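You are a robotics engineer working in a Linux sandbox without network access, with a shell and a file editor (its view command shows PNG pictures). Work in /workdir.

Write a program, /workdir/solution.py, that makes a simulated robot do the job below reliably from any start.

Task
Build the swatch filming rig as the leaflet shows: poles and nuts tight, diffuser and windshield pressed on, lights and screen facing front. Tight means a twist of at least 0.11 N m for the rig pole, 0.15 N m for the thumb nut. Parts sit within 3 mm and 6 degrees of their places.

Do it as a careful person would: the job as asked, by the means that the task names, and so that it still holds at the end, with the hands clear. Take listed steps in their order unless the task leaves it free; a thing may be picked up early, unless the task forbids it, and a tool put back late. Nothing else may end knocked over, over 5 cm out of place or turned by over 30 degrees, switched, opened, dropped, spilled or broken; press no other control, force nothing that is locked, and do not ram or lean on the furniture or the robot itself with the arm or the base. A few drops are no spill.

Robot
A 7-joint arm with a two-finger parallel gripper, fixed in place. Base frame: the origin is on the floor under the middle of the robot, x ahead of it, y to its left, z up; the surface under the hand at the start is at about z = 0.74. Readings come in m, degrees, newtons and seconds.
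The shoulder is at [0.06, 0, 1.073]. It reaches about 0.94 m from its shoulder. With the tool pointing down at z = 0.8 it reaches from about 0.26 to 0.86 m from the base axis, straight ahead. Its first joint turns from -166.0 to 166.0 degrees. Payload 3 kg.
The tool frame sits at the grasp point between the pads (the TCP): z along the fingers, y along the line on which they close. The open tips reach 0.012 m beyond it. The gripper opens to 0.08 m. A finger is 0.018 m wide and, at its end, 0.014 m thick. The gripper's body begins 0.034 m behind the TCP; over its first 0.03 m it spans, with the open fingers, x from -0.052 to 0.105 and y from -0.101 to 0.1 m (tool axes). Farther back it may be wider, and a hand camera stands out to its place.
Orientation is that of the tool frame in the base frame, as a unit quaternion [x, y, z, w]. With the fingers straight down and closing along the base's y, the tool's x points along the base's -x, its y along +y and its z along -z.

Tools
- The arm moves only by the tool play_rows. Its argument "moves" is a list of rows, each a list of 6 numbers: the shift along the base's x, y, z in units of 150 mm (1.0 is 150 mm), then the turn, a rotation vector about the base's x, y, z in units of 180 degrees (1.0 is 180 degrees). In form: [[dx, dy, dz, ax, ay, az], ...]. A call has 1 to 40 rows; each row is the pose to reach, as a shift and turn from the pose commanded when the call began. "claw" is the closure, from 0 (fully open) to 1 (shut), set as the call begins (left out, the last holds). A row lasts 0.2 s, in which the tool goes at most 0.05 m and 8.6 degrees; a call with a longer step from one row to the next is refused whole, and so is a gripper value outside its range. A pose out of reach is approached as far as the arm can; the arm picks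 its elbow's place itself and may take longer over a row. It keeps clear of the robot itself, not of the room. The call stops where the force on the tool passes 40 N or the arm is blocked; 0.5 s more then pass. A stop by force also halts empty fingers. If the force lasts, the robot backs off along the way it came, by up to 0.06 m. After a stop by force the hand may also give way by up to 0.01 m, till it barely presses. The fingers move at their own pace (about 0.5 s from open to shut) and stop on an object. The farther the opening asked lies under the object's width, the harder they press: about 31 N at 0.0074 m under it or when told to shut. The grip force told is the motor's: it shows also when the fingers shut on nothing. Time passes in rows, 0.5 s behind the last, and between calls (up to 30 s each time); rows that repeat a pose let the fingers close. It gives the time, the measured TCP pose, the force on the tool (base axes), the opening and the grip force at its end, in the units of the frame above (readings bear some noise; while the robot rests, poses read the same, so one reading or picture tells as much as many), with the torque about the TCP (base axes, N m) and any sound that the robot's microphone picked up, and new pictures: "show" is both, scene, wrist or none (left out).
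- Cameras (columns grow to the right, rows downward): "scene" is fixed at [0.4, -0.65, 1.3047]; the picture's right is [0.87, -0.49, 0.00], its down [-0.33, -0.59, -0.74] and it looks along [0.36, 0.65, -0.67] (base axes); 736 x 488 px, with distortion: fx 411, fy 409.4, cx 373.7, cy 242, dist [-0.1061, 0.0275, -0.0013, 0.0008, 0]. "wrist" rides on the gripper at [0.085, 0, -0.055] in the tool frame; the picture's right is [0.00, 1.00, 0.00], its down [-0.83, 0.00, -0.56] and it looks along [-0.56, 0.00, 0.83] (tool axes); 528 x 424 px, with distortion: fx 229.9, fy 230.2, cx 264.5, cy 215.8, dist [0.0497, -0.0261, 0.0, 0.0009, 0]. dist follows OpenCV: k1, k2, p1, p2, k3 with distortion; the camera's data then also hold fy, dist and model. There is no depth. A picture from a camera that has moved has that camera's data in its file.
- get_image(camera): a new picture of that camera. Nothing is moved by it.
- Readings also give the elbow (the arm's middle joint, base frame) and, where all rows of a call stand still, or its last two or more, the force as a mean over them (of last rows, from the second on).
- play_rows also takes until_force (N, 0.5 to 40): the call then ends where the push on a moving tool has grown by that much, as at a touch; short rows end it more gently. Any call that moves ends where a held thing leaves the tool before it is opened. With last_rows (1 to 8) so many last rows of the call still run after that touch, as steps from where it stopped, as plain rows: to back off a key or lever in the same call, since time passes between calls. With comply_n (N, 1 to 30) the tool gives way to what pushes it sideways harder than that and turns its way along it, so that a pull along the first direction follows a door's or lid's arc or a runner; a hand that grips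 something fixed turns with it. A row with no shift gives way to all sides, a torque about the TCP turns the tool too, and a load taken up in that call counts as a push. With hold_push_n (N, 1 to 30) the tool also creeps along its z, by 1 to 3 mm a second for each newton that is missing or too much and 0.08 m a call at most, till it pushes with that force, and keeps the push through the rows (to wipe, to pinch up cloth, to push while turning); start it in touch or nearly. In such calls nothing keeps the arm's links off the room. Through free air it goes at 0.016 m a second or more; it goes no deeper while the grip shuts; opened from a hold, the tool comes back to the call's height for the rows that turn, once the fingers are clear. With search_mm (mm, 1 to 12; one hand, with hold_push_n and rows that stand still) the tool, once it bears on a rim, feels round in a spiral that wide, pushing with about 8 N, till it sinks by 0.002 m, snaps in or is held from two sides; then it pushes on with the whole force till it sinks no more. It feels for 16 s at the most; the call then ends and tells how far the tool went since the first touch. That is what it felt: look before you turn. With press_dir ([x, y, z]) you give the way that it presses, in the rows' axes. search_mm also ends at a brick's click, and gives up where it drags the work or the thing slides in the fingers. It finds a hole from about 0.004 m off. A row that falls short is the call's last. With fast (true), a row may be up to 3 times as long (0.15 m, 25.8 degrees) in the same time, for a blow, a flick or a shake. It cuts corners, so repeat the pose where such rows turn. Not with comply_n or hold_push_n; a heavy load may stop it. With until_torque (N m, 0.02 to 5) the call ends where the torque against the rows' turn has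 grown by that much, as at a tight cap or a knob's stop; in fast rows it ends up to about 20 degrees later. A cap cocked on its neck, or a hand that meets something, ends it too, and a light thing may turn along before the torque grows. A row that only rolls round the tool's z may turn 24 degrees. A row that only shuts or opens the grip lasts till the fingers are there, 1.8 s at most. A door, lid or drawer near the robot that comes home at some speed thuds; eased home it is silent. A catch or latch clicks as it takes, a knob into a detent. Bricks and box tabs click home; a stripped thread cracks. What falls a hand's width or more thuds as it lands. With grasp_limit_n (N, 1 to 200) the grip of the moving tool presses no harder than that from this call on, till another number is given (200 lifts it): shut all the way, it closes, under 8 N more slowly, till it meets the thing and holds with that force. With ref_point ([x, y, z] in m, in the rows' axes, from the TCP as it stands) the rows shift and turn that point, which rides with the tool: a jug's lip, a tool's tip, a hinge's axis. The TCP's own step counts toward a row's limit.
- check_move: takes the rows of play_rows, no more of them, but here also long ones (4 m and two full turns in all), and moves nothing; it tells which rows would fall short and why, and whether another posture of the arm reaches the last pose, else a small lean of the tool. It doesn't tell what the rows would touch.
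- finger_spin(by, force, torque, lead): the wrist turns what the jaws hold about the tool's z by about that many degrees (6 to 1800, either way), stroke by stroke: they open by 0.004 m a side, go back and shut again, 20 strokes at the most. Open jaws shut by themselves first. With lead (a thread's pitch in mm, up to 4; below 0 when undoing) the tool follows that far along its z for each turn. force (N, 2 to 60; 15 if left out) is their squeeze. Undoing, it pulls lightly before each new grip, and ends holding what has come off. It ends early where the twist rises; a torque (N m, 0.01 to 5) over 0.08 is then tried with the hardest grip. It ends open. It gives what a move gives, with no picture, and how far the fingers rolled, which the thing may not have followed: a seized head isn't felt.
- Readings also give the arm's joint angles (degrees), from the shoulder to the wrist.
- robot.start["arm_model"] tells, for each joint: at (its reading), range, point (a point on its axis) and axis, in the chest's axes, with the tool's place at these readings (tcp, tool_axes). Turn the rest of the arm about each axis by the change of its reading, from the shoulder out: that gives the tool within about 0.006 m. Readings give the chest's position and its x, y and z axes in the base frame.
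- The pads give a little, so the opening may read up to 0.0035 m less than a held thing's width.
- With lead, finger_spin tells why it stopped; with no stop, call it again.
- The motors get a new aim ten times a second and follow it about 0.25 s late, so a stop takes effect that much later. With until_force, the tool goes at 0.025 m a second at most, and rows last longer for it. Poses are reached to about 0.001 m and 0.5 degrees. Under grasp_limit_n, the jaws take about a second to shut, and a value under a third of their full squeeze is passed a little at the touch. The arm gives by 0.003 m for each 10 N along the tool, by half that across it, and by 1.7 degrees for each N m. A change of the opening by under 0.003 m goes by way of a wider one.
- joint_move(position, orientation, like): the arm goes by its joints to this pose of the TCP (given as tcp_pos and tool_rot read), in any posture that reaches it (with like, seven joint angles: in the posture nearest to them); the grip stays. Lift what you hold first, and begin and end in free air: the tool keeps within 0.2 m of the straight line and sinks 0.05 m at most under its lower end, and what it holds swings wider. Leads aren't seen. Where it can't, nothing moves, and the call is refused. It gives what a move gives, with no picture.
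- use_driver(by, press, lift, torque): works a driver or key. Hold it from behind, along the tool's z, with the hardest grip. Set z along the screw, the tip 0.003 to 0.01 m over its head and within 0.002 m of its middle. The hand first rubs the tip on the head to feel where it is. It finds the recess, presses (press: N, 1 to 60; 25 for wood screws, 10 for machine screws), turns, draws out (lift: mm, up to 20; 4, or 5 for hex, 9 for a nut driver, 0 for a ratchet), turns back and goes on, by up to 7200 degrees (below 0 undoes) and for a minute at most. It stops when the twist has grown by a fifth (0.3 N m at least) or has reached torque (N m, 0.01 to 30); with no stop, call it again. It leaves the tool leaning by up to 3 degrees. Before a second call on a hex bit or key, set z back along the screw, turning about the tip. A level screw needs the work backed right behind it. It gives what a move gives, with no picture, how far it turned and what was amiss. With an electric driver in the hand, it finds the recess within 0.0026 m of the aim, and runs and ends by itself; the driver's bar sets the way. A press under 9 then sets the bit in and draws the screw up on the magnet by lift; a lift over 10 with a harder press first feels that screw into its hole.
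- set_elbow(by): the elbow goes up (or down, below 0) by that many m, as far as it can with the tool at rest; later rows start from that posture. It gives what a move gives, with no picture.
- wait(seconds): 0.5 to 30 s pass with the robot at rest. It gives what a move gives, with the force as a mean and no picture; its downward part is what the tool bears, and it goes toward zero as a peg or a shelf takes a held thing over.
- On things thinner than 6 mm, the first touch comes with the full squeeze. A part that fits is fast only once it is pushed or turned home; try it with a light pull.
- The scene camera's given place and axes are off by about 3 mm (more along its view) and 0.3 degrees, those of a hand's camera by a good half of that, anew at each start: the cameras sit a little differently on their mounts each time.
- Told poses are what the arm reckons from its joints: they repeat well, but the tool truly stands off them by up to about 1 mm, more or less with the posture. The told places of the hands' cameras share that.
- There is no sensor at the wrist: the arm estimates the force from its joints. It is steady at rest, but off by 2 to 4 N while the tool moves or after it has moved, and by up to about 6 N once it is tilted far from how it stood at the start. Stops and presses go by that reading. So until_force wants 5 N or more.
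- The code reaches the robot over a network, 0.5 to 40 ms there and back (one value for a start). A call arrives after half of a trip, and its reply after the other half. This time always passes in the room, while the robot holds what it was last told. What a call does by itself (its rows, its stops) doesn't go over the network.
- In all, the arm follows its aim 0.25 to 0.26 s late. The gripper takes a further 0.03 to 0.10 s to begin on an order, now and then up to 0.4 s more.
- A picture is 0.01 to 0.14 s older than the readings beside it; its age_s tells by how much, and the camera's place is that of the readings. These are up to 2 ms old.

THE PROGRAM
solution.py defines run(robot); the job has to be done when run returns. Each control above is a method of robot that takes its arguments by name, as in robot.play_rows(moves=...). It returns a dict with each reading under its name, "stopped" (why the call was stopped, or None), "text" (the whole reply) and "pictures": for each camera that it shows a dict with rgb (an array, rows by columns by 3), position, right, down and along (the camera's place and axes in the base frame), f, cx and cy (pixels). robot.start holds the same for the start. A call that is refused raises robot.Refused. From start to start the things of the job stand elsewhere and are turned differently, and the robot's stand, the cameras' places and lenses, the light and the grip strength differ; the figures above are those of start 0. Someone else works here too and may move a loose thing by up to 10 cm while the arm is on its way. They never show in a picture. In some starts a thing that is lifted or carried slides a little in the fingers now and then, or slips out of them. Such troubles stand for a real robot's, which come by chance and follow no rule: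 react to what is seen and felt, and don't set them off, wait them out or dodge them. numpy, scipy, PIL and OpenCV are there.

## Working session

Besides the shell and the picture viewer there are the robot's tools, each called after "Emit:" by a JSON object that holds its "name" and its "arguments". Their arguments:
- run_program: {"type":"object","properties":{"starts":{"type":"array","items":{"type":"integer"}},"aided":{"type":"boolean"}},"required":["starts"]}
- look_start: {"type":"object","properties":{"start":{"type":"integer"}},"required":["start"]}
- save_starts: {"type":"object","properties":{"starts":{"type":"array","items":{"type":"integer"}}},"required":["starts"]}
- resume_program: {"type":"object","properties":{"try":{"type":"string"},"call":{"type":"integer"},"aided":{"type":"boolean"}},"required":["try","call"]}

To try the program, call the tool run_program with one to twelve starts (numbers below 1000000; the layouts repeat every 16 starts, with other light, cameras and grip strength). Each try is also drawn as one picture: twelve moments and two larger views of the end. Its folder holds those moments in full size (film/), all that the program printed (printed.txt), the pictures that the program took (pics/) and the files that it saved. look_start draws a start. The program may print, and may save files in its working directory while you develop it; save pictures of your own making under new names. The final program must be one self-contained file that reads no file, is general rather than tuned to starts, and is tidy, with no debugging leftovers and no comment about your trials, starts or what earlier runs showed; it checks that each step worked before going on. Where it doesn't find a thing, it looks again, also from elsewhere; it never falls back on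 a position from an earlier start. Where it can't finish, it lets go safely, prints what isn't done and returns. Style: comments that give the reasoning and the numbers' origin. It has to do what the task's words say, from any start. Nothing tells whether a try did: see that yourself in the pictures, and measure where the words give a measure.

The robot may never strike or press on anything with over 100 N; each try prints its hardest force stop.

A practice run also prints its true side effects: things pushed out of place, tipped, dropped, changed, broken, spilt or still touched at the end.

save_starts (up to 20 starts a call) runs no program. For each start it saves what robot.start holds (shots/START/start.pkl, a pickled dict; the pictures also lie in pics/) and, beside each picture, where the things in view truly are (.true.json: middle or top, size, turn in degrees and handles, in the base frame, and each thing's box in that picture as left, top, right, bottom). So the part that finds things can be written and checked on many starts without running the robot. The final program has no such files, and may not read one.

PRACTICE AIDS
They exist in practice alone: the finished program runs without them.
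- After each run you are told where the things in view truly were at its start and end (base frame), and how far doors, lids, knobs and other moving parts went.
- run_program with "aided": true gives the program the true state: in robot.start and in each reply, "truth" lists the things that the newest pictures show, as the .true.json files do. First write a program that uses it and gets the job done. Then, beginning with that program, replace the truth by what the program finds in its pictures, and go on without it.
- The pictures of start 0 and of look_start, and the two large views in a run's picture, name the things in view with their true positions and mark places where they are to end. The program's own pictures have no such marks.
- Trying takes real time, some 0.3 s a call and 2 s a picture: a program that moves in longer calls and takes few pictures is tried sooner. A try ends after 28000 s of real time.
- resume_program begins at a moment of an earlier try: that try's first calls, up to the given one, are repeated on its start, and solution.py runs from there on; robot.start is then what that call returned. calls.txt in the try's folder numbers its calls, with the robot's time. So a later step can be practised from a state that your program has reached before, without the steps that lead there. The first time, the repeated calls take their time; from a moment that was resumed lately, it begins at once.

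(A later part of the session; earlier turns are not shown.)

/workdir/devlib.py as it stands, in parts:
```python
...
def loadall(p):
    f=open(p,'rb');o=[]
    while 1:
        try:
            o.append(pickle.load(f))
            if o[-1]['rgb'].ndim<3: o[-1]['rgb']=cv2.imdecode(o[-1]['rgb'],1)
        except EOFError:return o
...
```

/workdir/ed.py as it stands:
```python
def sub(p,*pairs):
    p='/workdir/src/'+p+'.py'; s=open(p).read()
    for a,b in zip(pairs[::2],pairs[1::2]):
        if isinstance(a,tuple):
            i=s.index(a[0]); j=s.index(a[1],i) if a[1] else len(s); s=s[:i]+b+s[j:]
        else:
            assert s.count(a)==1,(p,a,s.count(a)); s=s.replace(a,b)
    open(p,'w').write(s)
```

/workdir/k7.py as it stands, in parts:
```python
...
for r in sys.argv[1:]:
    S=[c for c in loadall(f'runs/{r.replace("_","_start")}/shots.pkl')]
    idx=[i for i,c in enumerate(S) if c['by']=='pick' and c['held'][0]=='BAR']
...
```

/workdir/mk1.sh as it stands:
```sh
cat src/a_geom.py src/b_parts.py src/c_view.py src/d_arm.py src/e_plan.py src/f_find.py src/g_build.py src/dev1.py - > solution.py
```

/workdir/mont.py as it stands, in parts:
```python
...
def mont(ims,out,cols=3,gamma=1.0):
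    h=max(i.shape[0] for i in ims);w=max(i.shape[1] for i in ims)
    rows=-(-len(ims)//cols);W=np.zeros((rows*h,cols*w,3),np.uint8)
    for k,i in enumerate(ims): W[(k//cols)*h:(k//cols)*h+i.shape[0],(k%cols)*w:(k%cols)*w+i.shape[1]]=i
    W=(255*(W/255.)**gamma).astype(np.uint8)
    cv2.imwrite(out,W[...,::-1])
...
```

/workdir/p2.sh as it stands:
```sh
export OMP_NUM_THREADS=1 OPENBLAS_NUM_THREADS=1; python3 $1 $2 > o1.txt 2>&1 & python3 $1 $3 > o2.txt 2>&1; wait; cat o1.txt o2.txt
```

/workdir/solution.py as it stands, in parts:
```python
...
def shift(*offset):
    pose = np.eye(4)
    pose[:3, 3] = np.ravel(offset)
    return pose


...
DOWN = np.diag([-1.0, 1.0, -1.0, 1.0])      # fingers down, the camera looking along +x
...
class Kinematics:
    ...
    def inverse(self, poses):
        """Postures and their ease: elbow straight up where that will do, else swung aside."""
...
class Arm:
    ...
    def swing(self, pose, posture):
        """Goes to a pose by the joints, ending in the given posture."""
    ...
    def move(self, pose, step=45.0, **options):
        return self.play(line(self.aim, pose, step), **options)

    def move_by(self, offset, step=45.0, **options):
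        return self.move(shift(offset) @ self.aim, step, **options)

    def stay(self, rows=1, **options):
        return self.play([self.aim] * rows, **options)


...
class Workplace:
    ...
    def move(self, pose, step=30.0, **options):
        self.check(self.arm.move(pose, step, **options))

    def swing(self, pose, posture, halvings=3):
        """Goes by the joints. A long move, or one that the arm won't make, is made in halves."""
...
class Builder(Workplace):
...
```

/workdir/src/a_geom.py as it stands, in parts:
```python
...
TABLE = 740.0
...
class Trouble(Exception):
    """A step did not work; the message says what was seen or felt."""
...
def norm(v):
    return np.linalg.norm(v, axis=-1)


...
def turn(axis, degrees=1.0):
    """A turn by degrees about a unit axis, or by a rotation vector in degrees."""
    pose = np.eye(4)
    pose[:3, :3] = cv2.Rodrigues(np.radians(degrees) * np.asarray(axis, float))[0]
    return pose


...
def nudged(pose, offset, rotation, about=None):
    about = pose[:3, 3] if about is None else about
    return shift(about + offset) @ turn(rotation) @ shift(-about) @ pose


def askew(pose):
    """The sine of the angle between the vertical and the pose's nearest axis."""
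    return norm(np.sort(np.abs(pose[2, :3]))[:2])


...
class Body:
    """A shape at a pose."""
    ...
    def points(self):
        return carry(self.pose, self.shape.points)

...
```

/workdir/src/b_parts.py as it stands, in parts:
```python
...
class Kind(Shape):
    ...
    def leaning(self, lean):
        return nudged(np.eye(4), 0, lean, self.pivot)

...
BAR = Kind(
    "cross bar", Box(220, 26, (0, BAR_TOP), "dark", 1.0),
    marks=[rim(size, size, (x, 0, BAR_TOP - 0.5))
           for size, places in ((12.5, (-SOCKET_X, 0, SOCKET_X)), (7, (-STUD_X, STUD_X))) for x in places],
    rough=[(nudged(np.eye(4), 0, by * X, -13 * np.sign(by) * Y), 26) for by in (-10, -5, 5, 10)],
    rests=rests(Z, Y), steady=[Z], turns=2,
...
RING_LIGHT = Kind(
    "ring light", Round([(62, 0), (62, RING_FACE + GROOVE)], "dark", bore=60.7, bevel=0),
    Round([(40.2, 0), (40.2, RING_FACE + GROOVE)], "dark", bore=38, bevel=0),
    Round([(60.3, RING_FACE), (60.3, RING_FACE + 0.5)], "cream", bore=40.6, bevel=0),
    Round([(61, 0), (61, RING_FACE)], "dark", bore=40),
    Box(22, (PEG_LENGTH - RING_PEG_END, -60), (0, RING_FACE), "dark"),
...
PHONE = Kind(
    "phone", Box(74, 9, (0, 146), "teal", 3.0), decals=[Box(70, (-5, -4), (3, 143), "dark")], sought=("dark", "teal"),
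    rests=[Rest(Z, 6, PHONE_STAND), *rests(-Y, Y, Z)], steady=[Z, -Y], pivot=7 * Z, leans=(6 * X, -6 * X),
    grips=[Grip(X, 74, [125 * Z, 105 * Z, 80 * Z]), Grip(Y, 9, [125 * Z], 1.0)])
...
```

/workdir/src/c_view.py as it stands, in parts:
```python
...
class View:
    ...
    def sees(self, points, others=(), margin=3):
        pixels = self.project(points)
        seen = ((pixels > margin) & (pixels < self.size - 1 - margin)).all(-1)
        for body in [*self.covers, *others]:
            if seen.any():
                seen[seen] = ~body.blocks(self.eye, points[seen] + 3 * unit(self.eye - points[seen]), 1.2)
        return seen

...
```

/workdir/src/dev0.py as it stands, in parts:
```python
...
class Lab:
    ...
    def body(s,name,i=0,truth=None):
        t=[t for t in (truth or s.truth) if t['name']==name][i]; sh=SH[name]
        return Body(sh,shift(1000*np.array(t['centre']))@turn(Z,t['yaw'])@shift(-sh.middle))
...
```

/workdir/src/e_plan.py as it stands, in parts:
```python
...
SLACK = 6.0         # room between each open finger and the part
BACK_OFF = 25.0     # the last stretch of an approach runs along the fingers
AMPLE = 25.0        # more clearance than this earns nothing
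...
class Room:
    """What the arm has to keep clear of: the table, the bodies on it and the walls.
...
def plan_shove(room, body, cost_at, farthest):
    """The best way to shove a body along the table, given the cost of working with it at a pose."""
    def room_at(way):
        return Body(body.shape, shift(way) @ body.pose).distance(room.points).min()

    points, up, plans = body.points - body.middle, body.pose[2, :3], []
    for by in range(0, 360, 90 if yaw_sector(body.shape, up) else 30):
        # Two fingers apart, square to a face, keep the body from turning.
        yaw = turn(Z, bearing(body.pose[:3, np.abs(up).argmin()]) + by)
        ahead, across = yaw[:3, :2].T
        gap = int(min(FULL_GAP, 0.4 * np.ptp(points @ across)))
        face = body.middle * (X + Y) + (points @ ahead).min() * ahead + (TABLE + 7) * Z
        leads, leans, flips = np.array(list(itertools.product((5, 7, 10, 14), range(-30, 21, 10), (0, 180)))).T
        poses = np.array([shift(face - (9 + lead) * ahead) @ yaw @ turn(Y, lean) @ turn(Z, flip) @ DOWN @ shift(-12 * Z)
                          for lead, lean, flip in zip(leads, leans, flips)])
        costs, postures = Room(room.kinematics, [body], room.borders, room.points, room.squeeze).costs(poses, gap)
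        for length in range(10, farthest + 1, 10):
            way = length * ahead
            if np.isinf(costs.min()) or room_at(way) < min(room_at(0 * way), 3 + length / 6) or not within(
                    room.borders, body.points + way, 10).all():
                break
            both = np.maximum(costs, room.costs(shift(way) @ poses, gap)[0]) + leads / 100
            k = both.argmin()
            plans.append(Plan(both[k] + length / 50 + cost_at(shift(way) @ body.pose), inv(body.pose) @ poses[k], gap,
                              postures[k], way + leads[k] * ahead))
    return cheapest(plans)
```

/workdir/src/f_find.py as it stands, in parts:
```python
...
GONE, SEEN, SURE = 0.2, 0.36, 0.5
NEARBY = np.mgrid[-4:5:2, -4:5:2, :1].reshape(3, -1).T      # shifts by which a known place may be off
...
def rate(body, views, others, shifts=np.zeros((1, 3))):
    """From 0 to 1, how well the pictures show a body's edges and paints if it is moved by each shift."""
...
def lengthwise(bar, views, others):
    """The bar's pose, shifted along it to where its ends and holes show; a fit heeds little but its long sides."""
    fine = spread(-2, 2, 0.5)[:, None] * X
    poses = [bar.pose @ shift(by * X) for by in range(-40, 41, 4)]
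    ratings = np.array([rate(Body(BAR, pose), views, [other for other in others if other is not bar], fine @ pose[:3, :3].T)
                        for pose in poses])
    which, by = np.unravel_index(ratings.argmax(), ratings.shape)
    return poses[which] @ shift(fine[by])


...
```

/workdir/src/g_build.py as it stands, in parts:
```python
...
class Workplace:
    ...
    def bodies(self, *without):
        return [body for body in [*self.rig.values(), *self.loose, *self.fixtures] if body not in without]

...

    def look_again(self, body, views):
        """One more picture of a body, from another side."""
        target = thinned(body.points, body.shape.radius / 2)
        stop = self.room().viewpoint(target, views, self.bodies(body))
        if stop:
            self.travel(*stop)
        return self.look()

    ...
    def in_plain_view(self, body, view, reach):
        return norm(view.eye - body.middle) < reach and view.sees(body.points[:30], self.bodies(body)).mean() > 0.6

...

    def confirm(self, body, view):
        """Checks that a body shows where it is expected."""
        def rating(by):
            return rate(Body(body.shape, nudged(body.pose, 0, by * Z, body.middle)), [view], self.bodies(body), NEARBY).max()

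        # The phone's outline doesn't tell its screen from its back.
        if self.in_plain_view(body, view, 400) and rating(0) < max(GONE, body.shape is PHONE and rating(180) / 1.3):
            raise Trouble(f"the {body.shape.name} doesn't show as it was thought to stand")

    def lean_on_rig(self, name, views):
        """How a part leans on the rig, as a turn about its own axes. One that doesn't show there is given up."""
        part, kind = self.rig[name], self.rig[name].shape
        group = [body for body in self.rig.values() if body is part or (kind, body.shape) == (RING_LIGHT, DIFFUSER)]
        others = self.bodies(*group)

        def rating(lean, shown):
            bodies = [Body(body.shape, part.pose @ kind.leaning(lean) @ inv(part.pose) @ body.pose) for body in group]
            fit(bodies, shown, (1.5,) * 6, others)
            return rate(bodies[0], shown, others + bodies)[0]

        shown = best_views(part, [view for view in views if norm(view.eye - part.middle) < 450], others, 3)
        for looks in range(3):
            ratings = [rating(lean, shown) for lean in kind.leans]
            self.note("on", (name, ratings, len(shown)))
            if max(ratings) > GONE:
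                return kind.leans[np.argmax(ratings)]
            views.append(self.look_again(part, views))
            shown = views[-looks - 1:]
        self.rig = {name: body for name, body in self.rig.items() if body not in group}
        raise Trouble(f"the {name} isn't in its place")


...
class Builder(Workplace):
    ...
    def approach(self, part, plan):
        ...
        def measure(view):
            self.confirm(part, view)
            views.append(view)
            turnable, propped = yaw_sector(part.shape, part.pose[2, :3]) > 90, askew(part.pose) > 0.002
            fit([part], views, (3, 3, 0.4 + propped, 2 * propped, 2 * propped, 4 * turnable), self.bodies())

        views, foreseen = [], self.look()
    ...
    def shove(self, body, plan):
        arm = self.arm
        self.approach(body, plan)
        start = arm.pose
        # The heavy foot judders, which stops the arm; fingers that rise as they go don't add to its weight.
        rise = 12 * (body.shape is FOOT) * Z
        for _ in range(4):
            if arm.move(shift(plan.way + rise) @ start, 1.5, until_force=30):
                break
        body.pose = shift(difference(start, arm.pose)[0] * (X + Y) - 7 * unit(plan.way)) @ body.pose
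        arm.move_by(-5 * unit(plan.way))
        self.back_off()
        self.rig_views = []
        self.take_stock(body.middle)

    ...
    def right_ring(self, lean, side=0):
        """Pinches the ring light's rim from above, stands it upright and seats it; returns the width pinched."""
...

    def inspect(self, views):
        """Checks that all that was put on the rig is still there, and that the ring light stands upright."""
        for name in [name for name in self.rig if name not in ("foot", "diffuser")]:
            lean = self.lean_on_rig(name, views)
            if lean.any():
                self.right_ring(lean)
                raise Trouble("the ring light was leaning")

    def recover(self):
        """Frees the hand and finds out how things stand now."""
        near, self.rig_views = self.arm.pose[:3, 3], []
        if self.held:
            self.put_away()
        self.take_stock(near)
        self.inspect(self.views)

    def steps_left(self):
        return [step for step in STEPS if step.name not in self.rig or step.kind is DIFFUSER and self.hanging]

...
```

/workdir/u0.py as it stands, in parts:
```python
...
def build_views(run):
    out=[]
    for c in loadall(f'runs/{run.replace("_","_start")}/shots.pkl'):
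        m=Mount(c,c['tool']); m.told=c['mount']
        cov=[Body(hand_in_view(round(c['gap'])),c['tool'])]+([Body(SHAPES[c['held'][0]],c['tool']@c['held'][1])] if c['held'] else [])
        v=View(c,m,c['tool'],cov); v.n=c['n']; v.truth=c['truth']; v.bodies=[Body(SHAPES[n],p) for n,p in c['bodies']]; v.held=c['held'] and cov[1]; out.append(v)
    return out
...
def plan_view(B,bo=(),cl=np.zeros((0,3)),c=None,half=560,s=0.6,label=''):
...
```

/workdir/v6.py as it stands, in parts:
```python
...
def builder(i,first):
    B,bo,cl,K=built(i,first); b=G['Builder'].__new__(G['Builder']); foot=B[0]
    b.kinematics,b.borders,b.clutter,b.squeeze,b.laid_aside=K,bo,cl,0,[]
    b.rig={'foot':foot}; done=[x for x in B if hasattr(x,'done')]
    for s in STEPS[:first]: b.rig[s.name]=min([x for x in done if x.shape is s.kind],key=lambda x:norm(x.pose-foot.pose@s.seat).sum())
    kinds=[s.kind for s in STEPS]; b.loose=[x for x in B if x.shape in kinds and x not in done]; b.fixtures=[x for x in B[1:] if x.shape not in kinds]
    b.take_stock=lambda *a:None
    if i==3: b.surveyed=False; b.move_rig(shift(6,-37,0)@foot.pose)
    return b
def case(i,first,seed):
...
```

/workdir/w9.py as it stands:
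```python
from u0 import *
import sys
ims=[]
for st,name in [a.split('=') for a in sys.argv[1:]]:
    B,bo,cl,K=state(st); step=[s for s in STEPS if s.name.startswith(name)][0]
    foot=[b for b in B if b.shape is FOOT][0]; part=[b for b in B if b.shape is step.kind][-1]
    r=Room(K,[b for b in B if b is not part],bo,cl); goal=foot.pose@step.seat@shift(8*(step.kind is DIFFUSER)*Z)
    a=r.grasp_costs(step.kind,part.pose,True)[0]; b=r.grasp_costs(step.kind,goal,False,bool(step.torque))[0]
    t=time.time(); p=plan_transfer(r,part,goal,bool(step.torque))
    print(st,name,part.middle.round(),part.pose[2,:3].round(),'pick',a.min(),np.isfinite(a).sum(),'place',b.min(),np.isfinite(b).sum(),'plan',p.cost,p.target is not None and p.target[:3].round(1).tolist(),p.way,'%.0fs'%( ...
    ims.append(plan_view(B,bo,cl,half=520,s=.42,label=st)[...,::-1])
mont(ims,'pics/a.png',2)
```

```bash
cd /workdir; cat > e46.py <<'E'
from ed import sub
sub('g_build',
('    def confirm(','    def lean_on_rig'),
'''    def confirm(self, body, view):
        """Checks that a body shows where it is expected. The phone may have come to lean in its slot."""
        def rating(pose):
            return rate(Body(body.shape, pose), [view], self.bodies(body), NEARBY).max()

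        if not self.in_plain_view(body, view, 400):
            return
        needed = GONE
        if body.shape is PHONE:
            if abs(body.pose[2, 2]) > 0.9:
                body.pose = max((body.pose @ PHONE.leaning(lean) for lean in PHONE.leans),
                                key=lambda pose: rating(pose) * (1 - 3 * askew(pose)))
            # Its outline doesn't tell its screen from its back.
            needed = max(GONE, rating(nudged(body.pose, 0, 180 * Z, body.middle)) / 1.3)
        if rating(body.pose) < needed:
            raise Trouble(f"the {body.shape.name} doesn't show as it was thought to stand")

''',
'''            views.append(view)
            turnable''','''            views.append(view)
            if part.shape is BAR:
                part.pose = lengthwise(part, views, self.bodies(part))
            turnable''',
"return rate(bodies[0], shown, others + bodies)[0]","return rate(bodies[0], shown, others + bodies)[0] * (1 - 0.1 * lean.any())",
('    def inspect(','    def recover'),
'''    def inspect(self, views):
        """Checks that all that was put on the rig is still there, and upright."""
        for name, part in [item for item in self.rig.items() if item[0] not in ("foot", "diffuser")]:
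            lean = self.lean_on_rig(name, views)
            if not lean.any():
                continue
            if part.shape is RING_LIGHT:
                self.right_ring(lean)
            else:
                self.loose.append(Body(part.shape, self.rig.pop(name).pose @ part.shape.leaning(lean)))
            raise Trouble(f"the {name} was leaning")

''')
sub('f_find',"""    ratings = np.array([rate(Body(BAR, pose), views, [other for other in others if other is not bar], fine @ pose[:3, :3].T)
                        for pose in poses])
""","""    ratings = np.array([rate(Body(BAR, pose), views, others, fine @ pose[:3, :3].T) for pose in poses])
""")
E
PYTHONPATH=. python3 e46.py; cat > k8.py <<'E'
from u0 import *
import u0
for r in sys.argv[1:]:
    S=[c for c in loadall(f'runs/{r.replace("_","_start")}/shots.pkl') if c['by'] in('approach','look_again') and c['n']>520][:14]; u0.loadall=lambda p:S
    for v in build_views(r):
        b=[x for x in v.bodies if x.shape is PHONE]; t=[t for t in v.truth if t['name']=='phone']
        if not b or not t: continue
        b=b[0]; O=[x for x in v.bodies if x is not b]
        if norm(v.eye-b.middle)<300 and v.sees(b.points[:30],O).mean()>.6: print(r,v.n,t[0]['tilt'],np.array([rate(Body(PHONE,b.pose@PHONE.leaning(l)),[v],O,NEARBY).max() for l in PHONE.leans]))
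E
python3 k8.py 038_104 038_98 038_106 038_99; pkill -f v6.py; grep -c . cov.txt; grep -E '!!|q' cov.txt
```

```text
038_104 545 0 [0.44 0.17 0.08]
038_104 548 6 [0.14 0.39 0.11]
038_104 576 6 [0.05 0.05 0.25]
038_104 578 6 [0.13 0.02 0.43]
038_104 579 6 [0.12 0.5  0.02]
038_104 581 6 [0.12 0.47 0.01]
038_104 612 6 [0.05 0.05 0.25]
038_104 614 6 [0.14 0.02 0.39]
038_104 615 6 [0.14 0.45 0.01]
038_104 617 6 [0.12 0.46 0.02]
038_104 648 6 [0.05 0.05 0.22]
038_104 650 6 [0.14 0.02 0.43]
038_98 559 0 [0.44 0.08 0.03]
038_98 562 0 [0.37 0.03 0.02]
038_98 564 0 [0.29 0.02 0.01]
038_98 566 0 [0.5  0.02 0.02]
038_98 595 0 [0.48 0.12 0.16]
038_98 599 0 [0.55 0.08 0.14]
038_106 540 0 [0.58 0.14 0.1 ]
038_106 607 0 [0.64 0.13 0.1 ]
038_106 611 0 [0.54 0.19 0.25]
038_99 602 0 [0.57 0.28 0.28]
038_99 607 0 [0.26 0.02 0.02]
038_99 609 0 [0.24 0.01 0.01]
286
3:3:0 [56.  8.]  bar 32.1rqq/18> bar 0.1/0 35s
5:3:0 [34. 86.]  !! 71s
8:12:0 [-36.   4.]  phon 2.1/30 remo 12.2q/53 7s
1:12:1 [ -6. -59.]  phon 1.6/30 remo 13.7q/0> remo 9.8q/52 18s
5:3:1 [96. 18.]  !! 45s
6:3:1 [44. 68.]  !! 25s
8:3:1 [ 31. -35.]  bar 46.3/10S bar 26.8q/10S bar 11.1/8 65s
```

```bash
cd /workdir; cat runs/03[78]*/printed.txt | grep "confirm" | grep -o '\*[a-z_]*=[0-9]*' | python3 -c "
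import sys,collections,numpy as np
D=collections.defaultdict(list)
for l in sys.stdin: a,b=l.strip().split('='); D[a].append(int(b))
for k,v in D.items(): print(k,len(v),sorted(v)[:12],np.median(v))"; grep -h "on rig" runs/03[78]*/printed.txt | python3 -c "
import sys,collections,re,numpy as np
D=collections.defaultdict(list)
for l in sys.stdin:
    m=re.match(r' *on rig \d+ (.*) \[(.*)\]',l); D[m[1]].append(round(100*max(map(float,m[2].split()))))
for k,v in D.items(): print(k,len(v),sorted(v)[:10],np.median(v))"; for s in 98:125 104:475 111:482; do grep -B3 "RECOVER ${s#*:}" runs/038_start${s%:*}/printed.txt | cut -c1-130; done
```

```text
*pole 109 [2, 40, 40, 43, 46, 50, 51, 51, 52, 52, 53, 53] 62.0
*foot 57 [51, 52, 52, 52, 54, 55, 55, 56, 57, 57, 59, 59] 63.0
*phone 47 [12, 12, 12, 13, 13, 14, 24, 26, 27, 29, 33, 34] 46.0
*batte 64 [31, 34, 38, 38, 39, 40, 41, 42, 42, 42, 44, 44] 50.0
*bar 76 [10, 31, 39, 49, 50, 52, 52, 53, 55, 56, 56, 57] 65.5
*nut 115 [31, 37, 40, 40, 41, 43, 43, 44, 47, 49, 49, 49] 65.0
*fill_ 44 [49, 50, 51, 52, 53, 54, 54, 55, 55, 56, 56, 57] 61.0
*micro 44 [35, 47, 47, 48, 51, 51, 51, 54, 56, 56, 58, 58] 64.5
*filte 40 [21, 34, 35, 36, 37, 38, 38, 39, 40, 40, 40, 41] 45.0
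*winds 44 [35, 44, 48, 48, 49, 51, 53, 54, 54, 57, 58, 59] 63.0
*ring_ 59 [48, 48, 50, 50, 50, 52, 52, 52, 53, 54, 54, 54] 63.0
*diffu 51 [7, 7, 13, 38, 48, 48, 48, 50, 50, 51, 51, 51] 56.0
*remot 59 [11, 16, 21, 34, 35, 39, 40, 42, 43, 44, 45, 46] 55.0
left pole 67 [0, 0, 0, 2, 6, 10, 12, 14, 15, 25] 44.0
right pole 60 [0, 0, 13, 24, 24, 25, 25, 27, 28, 28] 47.0
battery pack 61 [0, 0, 0, 0, 16, 32, 36, 38, 38, 38] 52.0
cross bar 44 [34, 49, 50, 51, 51, 51, 52, 53, 55, 56] 64.0
left nut 44 [40, 43, 45, 51, 51, 53, 53, 53, 54, 54] 60.0
right nut 46 [0, 0, 0, 5, 22, 22, 25, 36, 39, 43] 60.0
fill light 42 [32, 33, 36, 37, 38, 39, 39, 40, 40, 41] 44.0
microphone 41 [0, 27, 30, 30, 33, 33, 36, 36, 37, 37] 43.0
colour filter 40 [41, 43, 47, 47, 53, 55, 56, 57, 57, 57] 64.5
windshield 39 [57, 63, 64, 64, 64, 65, 66, 66, 67, 67] 73.0
ring light 50 [12, 13, 15, 24, 50, 52, 57, 57, 57, 59] 63.5
shutter remote 16 [55, 56, 58, 59, 60, 61, 62, 62, 63, 65] 62.5
phone 16 [40, 48, 49, 51, 52, 53, 60, 60, 63, 63] 61.5
 pick rig pole 121 cost 0.0 tilt 0 gap 34 [ 0. -0. 67.] [  60.   26.    0.  128.   -0.   26. -105.] None False
   confirm 125 micro=54 *pole=2
Trying again: the rig pole doesn't show as it was thought to stand.
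RECOVER 125
  TRUE MOVE 475 diffuser ring [650. 325. 745.] [722. 328. 745.] 0 tcp [617. 296. 810.]
   confirm 475 *diffu=7
Trying again: the diffuser ring doesn't show as it was thought to stand.
RECOVER 475
  TRUE MOVE 482 diffuser ring [318. 824. 745.] [329. 774. 745.] 0 tcp [278. 791. 781.]
   confirm 482 *diffu=7
Trying again: the diffuser ring doesn't show as it was thought to stand.
RECOVER 482
```

```bash
cd /workdir; cat > e47.py <<'E'
from ed import sub
sub('e_plan',
"""    squeeze: by how much the usual safety margins are cut, for a tight spot.
""","""    squeeze: by how much the usual safety margins are cut, for a tight spot. whim: a side on which the
    camera is unwelcome, so that what has failed isn't tried in just the same way again.
""",
"squeeze=0):","squeeze=0, whim=0 * Z):",
"self.borders, self.squeeze = kinematics, borders, squeeze","self.borders, self.squeeze, self.whim = kinematics, borders, squeeze, whim",
"""        return costs, postures

    def grasp_costs""","""        return costs + np.maximum(poses[:, :3, 0] @ self.whim, 0), postures

    def grasp_costs""",
"""        best = np.inf, None
        for k in""","""        costs += poses[:, :3, 0] @ self.whim / 4
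        best = np.inf, None
        for k in""")
sub('g_build',
"self.squeeze = [], np.zeros((0, 3)), 0","self.squeeze, self.whim = [], np.zeros((0, 3)), 0, 0 * Z",
"self.clutter, self.squeeze)","self.clutter, self.squeeze, self.whim)",
"""                troubled, left = False, self.steps_left()
""","""                troubled, left = False, self.steps_left()
                self.whim = 4 * (failures[len(self.rig)] > 1) * turn(Z, 135 * failures[len(self.rig)])[:3, 0]
""")
E
PYTHONPATH=. python3 e47.py; sed -i 's/b.squeeze,b.laid_aside=K,bo,cl,0,\[\]/b.squeeze,b.laid_aside,b.whim=K,bo,cl,0,[],0*Z/' v2.py v6.py; cat > k9.py <<'E'
from v6 import *
ims=[]
for a in sys.argv[1:]:
    b,w=case(*map(int,a.split(':'))); ims.append(plan_view(b.bodies(),b.borders,b.clutter,half=480,s=.5,label=a)[...,::-1])
mont(ims,'pics/a.png',3)
E
python3 k9.py 5:3:0 5:3:1 6:3:1
```

```text
(no output)
```

View /workdir/pics/a.png

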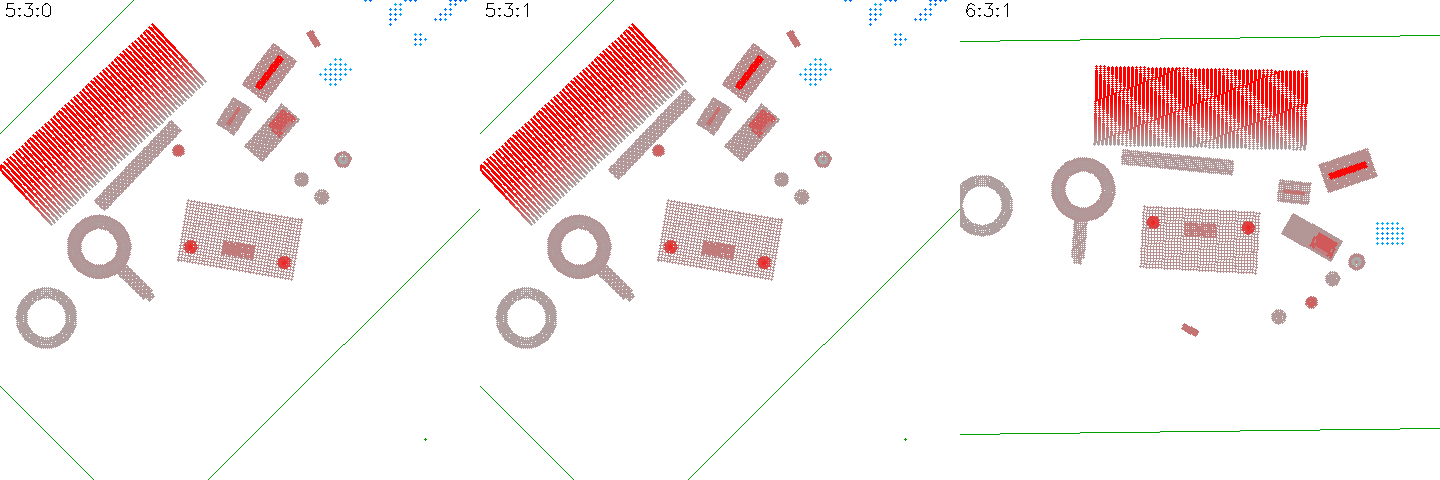

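```bash
cd /workdir; cat src/[a-g]_*.py - > solution.py <<'E'
np.set_printoptions(precision=1,suppress=True,linewidth=200)
def run(robot):
    b=Builder(robot); arm=b.arm; K=b.kinematics
    def truth():
        t=[t for t in robot.get_image(camera='wrist')['truth'] if t['name']=='cross bar']; print([(x['centre'],x['yaw'],x['tilt']) for x in t],arm.pose[:3,3],arm.reply['wrist_force'],str(arm.reply['stopped'])[:30]); return t[0]
    def at(c,yaw,lean,up): return shift(c[0],c[1],756+up)@turn(Z,yaw)@turn(Y,lean)@DOWN@shift(-12*Z)
    p=at((739,-68),174,10,60); arm.stay(gap=70); print(arm.swing(shift(200*Z)@p,K.inverse(shift(200*Z)@p)[0][0])); arm.move(p)
    for lean,way,f in ((10,-20,6),(20,15,8),(0,-15,8)):
        t=truth(); c=1000*np.array(t['centre']); arm.move(at(c,t['yaw']+270,lean,8)); arm.move_by(-12*Z,1.2,until_force=f); truth()
        arm.move_by(way*X,1.5,until_force=30); truth(); arm.move_by(40*Z)
    truth()
E
```

```text
(no output)
```

Emit:
{"name": "run_program", "arguments": {"starts": [102], "aided": true}}

```text
start 102: the program ran to its end; ended at 29 s after 25 calls; force stops 0; side effects: none; picture: runs/040_start102/film.png
truly, at the start (base frame, m): rig foot middle [0.627, -0.055, 0.756], turned -93.0 degrees; cross bar middle [0.739, -0.068, 0.748], turned -96.0 degrees; ring light middle [0.685, 0.181, 0.749], turned -94.0 degrees; microphone middle [0.503, -0.278, 0.774], turned -3.0 degrees; fill light middle [0.618, -0.303, 0.781], turned -120.0 degrees; colour filter middle [0.722, -0.243, 0.769], turned -97.0 degrees; shutter remote middle [0.448, -0.035, 0.765], turned -118.0 degrees; battery pack middle [0.452, -0.343, 0.757], turned 21.0 degrees; phone middle [0.766, -0.35, 0.819], turned -71.0 degrees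; rig pole middle [0.487, 0.164, 0.789], turned -77.0 degrees; rig pole middle [0.52, 0.281, 0.789], turned -111.0 degrees; thumb nut middle [0.474, -0.213, 0.747], turned -83.0 degrees; thumb nut middle [0.55, -0.321, 0.747], turned -67.0 degrees; diffuser ring middle [0.696, 0.379, 0.745], turned -42.0 degrees; foam windshield middle [0.584, -0.369, 0.757], turned -1.0 degrees; parts block middle [0.632, -0.279, 0.749], turned -120.0 degrees
truly, at the end (base frame, m): rig foot middle [0.627, -0.055, 0.756], turned -93.0 degrees; cross bar middle [0.738, -0.068, 0.748], turned -96.0 degrees; ring light middle [0.685, 0.181, 0.749], turned -94.0 degrees; microphone middle [0.503, -0.278, 0.774], turned -3.0 degrees; fill light middle [0.618, -0.303, 0.781], turned -120.0 degrees; colour filter middle [0.722, -0.243, 0.769], turned -97.0 degrees; shutter remote middle [0.448, -0.035, 0.765], turned -118.0 degrees; battery pack middle [0.452, -0.343, 0.757], turned 21.0 degrees; phone middle [0.766, -0.35, 0.819], turned -71.0 degrees; rig pole middle [0.487, 0.164, 0.789], turned -77.0 degrees; rig pole middle [0.52, 0.281, 0.789], turned -111.0 degrees; thumb nut middle [0.474, -0.213, 0.747], turned -83.0 degrees; thumb nut middle [0.55, -0.321, 0.747], turned -67.0 degrees; diffuser ring middle [0.696, 0.379, 0.745], turned -42.0 degrees; foam windshield middle [0.584, -0.369, 0.757], turned -1.0 degrees; leaflet middle [0.91, -0.057, 0.873], turned -91.0 degrees
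True
[([0.739, -0.068, 0.748], -96.0, 0)] [737.2 -67.5 828.1] [0.7, -1.6, 1.7] None
[([0.74, -0.068, 0.748], -96.0, 0)] [737.3 -67.1 769.5] [2.1, 0.4, 1.4] stopped in row 10: the force o
[([0.739, -0.068, 0.748], -95.0, 0)] [717.7 -67.7 769.2] [3.0, -1.2, 0.0] None
[([0.739, -0.068, 0.748], -95.0, 0)] [716.2 -67.6 809. ] [1.2, 0.1, 1.9] None
[([0.74, -0.068, 0.748], -95.0, 0)] [734.4 -68.2 770.4] [1.2, 0.6, 0.9] stopped in row 8: the force on
[([0.74, -0.068, 0.748], -95.0, 0)] [749.2 -68.2 770.6] [0.2, 0.0, 0.1] None
[([0.74, -0.068, 0.748], -95.0, 0)] [749.2 -68.2 810.6] [2.0, -0.1, 1.9] None
[([0.741, -0.068, 0.748], -95.0, 0)] [740.3 -68.2 768.3] [0.3, -1.1, 1.4] stopped in row 10: the force o
[([0.738, -0.068, 0.748], -96.0, 0)] [725.3 -67.9 768.6] [1.6, -0.1, 1.9] None
[([0.738, -0.068, 0.748], -96.0, 0)] [725.3 -68.4 807.7] [0.5, 0.4, 1.7] None
```

```bash
cd /workdir; sed -i 's/until_force=f); truth()/until_force=6); arm.move_by(-f*.4*Z); truth()/' solution.py
```

```text
(no output)
```

Emit:
{"name": "run_program", "arguments": {"starts": [102], "aided": true}}

```text
start 102: the program ran to its end; ended at 31 s after 28 calls; force stops 0; side effects: none; picture: runs/041_start102/film.png
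truly, at the start (base frame, m): rig foot middle [0.627, -0.055, 0.756], turned -93.0 degrees; cross bar middle [0.739, -0.068, 0.748], turned -96.0 degrees; ring light middle [0.685, 0.181, 0.749], turned -94.0 degrees; microphone middle [0.503, -0.278, 0.774], turned -3.0 degrees; fill light middle [0.618, -0.303, 0.781], turned -120.0 degrees; colour filter middle [0.722, -0.243, 0.769], turned -97.0 degrees; shutter remote middle [0.448, -0.035, 0.765], turned -118.0 degrees; battery pack middle [0.452, -0.343, 0.757], turned 21.0 degrees; phone middle [0.766, -0.35, 0.819], turned -71.0 degrees; rig pole middle [0.487, 0.164, 0.789], turned -77.0 degrees; rig pole middle [0.52, 0.281, 0.789], turned -111.0 degrees; thumb nut middle [0.474, -0.213, 0.747], turned -83.0 degrees; thumb nut middle [0.55, -0.321, 0.747], turned -67.0 degrees; diffuser ring middle [0.696, 0.379, 0.745], turned -42.0 degrees; foam windshield middle [0.584, -0.369, 0.757], turned -1.0 degrees; parts block middle [0.632, -0.279, 0.749], turned -120.0 degrees
truly, at the end (base frame, m): rig foot middle [0.627, -0.055, 0.756], turned -93.0 degrees; cross bar middle [0.72, -0.068, 0.748], turned -96.0 degrees; ring light middle [0.685, 0.181, 0.749], turned -94.0 degrees; microphone middle [0.503, -0.278, 0.774], turned -3.0 degrees; fill light middle [0.618, -0.303, 0.781], turned -120.0 degrees; colour filter middle [0.722, -0.243, 0.769], turned -97.0 degrees; shutter remote middle [0.448, -0.035, 0.765], turned -118.0 degrees; battery pack middle [0.452, -0.343, 0.757], turned 21.0 degrees; phone middle [0.766, -0.35, 0.819], turned -71.0 degrees; rig pole middle [0.487, 0.164, 0.789], turned -77.0 degrees; rig pole middle [0.52, 0.281, 0.789], turned -111.0 degrees; thumb nut middle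 [0.474, -0.213, 0.747], turned -83.0 degrees; thumb nut middle [0.55, -0.321, 0.747], turned -67.0 degrees; diffuser ring middle [0.696, 0.379, 0.745], turned -42.0 degrees; foam windshield middle [0.584, -0.369, 0.757], turned -1.0 degrees; filter holder middle [0.722, -0.243, 0.749], turned -97.0 degrees
True
[([0.739, -0.068, 0.748], -96.0, 0)] [736.9 -68.2 827.4] [2.3, 0.2, 2.1] None
[([0.74, -0.068, 0.748], -96.0, 0)] [737.4 -67.9 769.5] [2.1, 1.1, 3.1] None
[([0.723, -0.068, 0.75], -96.0, 10)] [718.2 -68.  769.8] [3.9, -0.3, 7.9] None
[([0.72, -0.068, 0.748], -96.0, 0)] [716.6 -68.2 806.9] [2.4, -0.2, 0.4] None
[([0.721, -0.068, 0.748], -96.0, 0)] [716.5 -67.3 770.5] [-1.5, 0.7, 6.7] None
[([0.735, -0.069, 0.748], -96.0, 0)] [730.6 -67.8 770.2] [-1.2, 0.7, 7.1] None
[([0.734, -0.068, 0.748], -96.0, 0)] [730.  -67.5 806.8] [1.1, 0.1, -0.1] None
[([0.734, -0.068, 0.748], -96.0, 0)] [734.1 -67.9 768.2] [0.8, 1.4, 6.5] None
[([0.721, -0.068, 0.748], -96.0, 0)] [720.7 -68.1 768.1] [2.8, 0.7, 5.5] None
[([0.72, -0.068, 0.748], -96.0, 0)] [718.  -68.3 804.6] [2.2, -0.9, -0.2] None
```

```bash
cd /workdir; cat > e48.py <<'E'
from ed import sub
sub('e_plan',
('        face = body.middle','        costs, postures = Room('),
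'''        face = body.middle * (X + Y) + (points @ ahead).min() * ahead + (TABLE + 7) * Z
        # Where no finger fits behind the bar, they rest on the rear half of its top and drag it.
        leads = [5, 7, 10, 14] + [-17] * (body.shape is BAR)
        leads, leans, flips = np.array(list(itertools.product(leads, range(-30, 21, 10), (0, 180)))).T
        poses = np.array([shift(face - (9 + lead) * ahead + (lead < 0) * (np.ptp(points[:, 2]) - 1) * Z)
                          @ yaw @ turn(Y, lean) @ turn(Z, flip) @ DOWN @ shift(-12 * Z)
                          for lead, lean, flip in zip(leads, leans, flips)])
''',
"+ leads / 100","+ np.where(leads < 0, 4, leads / 100)",
"way + leads[k] * ahead","way + max(leads[k], 2) * ahead")
sub('g_build',
'''        start = arm.pose
        # The heavy''','''        if arm.pose[2, 3] > body.points[:, 2].max() + 12 and body.shape is BAR:
            # The arm gives, so that 3 mm beyond the touch it presses with about 7 N.
            arm.move_by(-10 * Z, 1.2, until_force=6)
            arm.move_by(-3 * Z)
        start = arm.aim
        # The heavy''')
E
PYTHONPATH=. python3 e48.py; sh p2.sh v6.py "5:3:0 6:3:1 8:3:1" "5:3:1 3:3:0"; python3 w9.py 037_88:283=cross 038_110:335=cross
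```

```text
5:3:0 [34. 86.]  bar 53.6/0S micr 48.5/0> bar 45.4/10S ring 15.5/0> bar 8.2/10S bar 0.8/15 72s
6:3:1 [44. 68.]  bar 54.7/0S bar 49.1q/10S bar 50.6q/10S bar 28.4r/12> bar 0.1/0 68s
8:3:1 [ 31. -35.]  bar 19.6/0S bar 11.7/0S bar 7.1/8 39s
5:3:1 [96. 18.]  micr 46.8/0> bar 43.7/10S bar 30.0rqq/12> bar 0.1/0 80s
3:3:0 [56.  8.]  bar 8.7/10S bar 0.3/0 10s
037_88:283 cross [ 766. -118.  748.] [ 0. -0.  1.] pick inf 0 place 0.022027800534791225 954 plan 26.20321746105669 [[-0.5, -0.9, 0.0, 380.0], [0.9, -0.5, 0.0, -460.0], [0.0, 0.0, 1.0, 740.0]] None 31s foot [609. -39. 755.] -84 was [612. -39. 756.]
038_110:335 cross [ 785. -188.  747.] [-0. -0.  1.] pick inf 0 place 0.0222601165707008 1000 plan 12.000905976468182 False [-81.92   3.73   0.  ] 12s foot [ 457. -200.  757.] -122 was [595.   3. 756.]
```

```bash
cd /workdir; echo 'PATIENCE=8' | sh mk1.sh; python3 -c "import solution"; export OMP_NUM_THREADS=1 OPENBLAS_NUM_THREADS=1; nohup nice -n 15 python3 v2.py 0:0 2:0 3:0 4:0 6:0 10:0 11:0 13:0 > cov2.txt 2>&1 &
```

```text
(no output)
```

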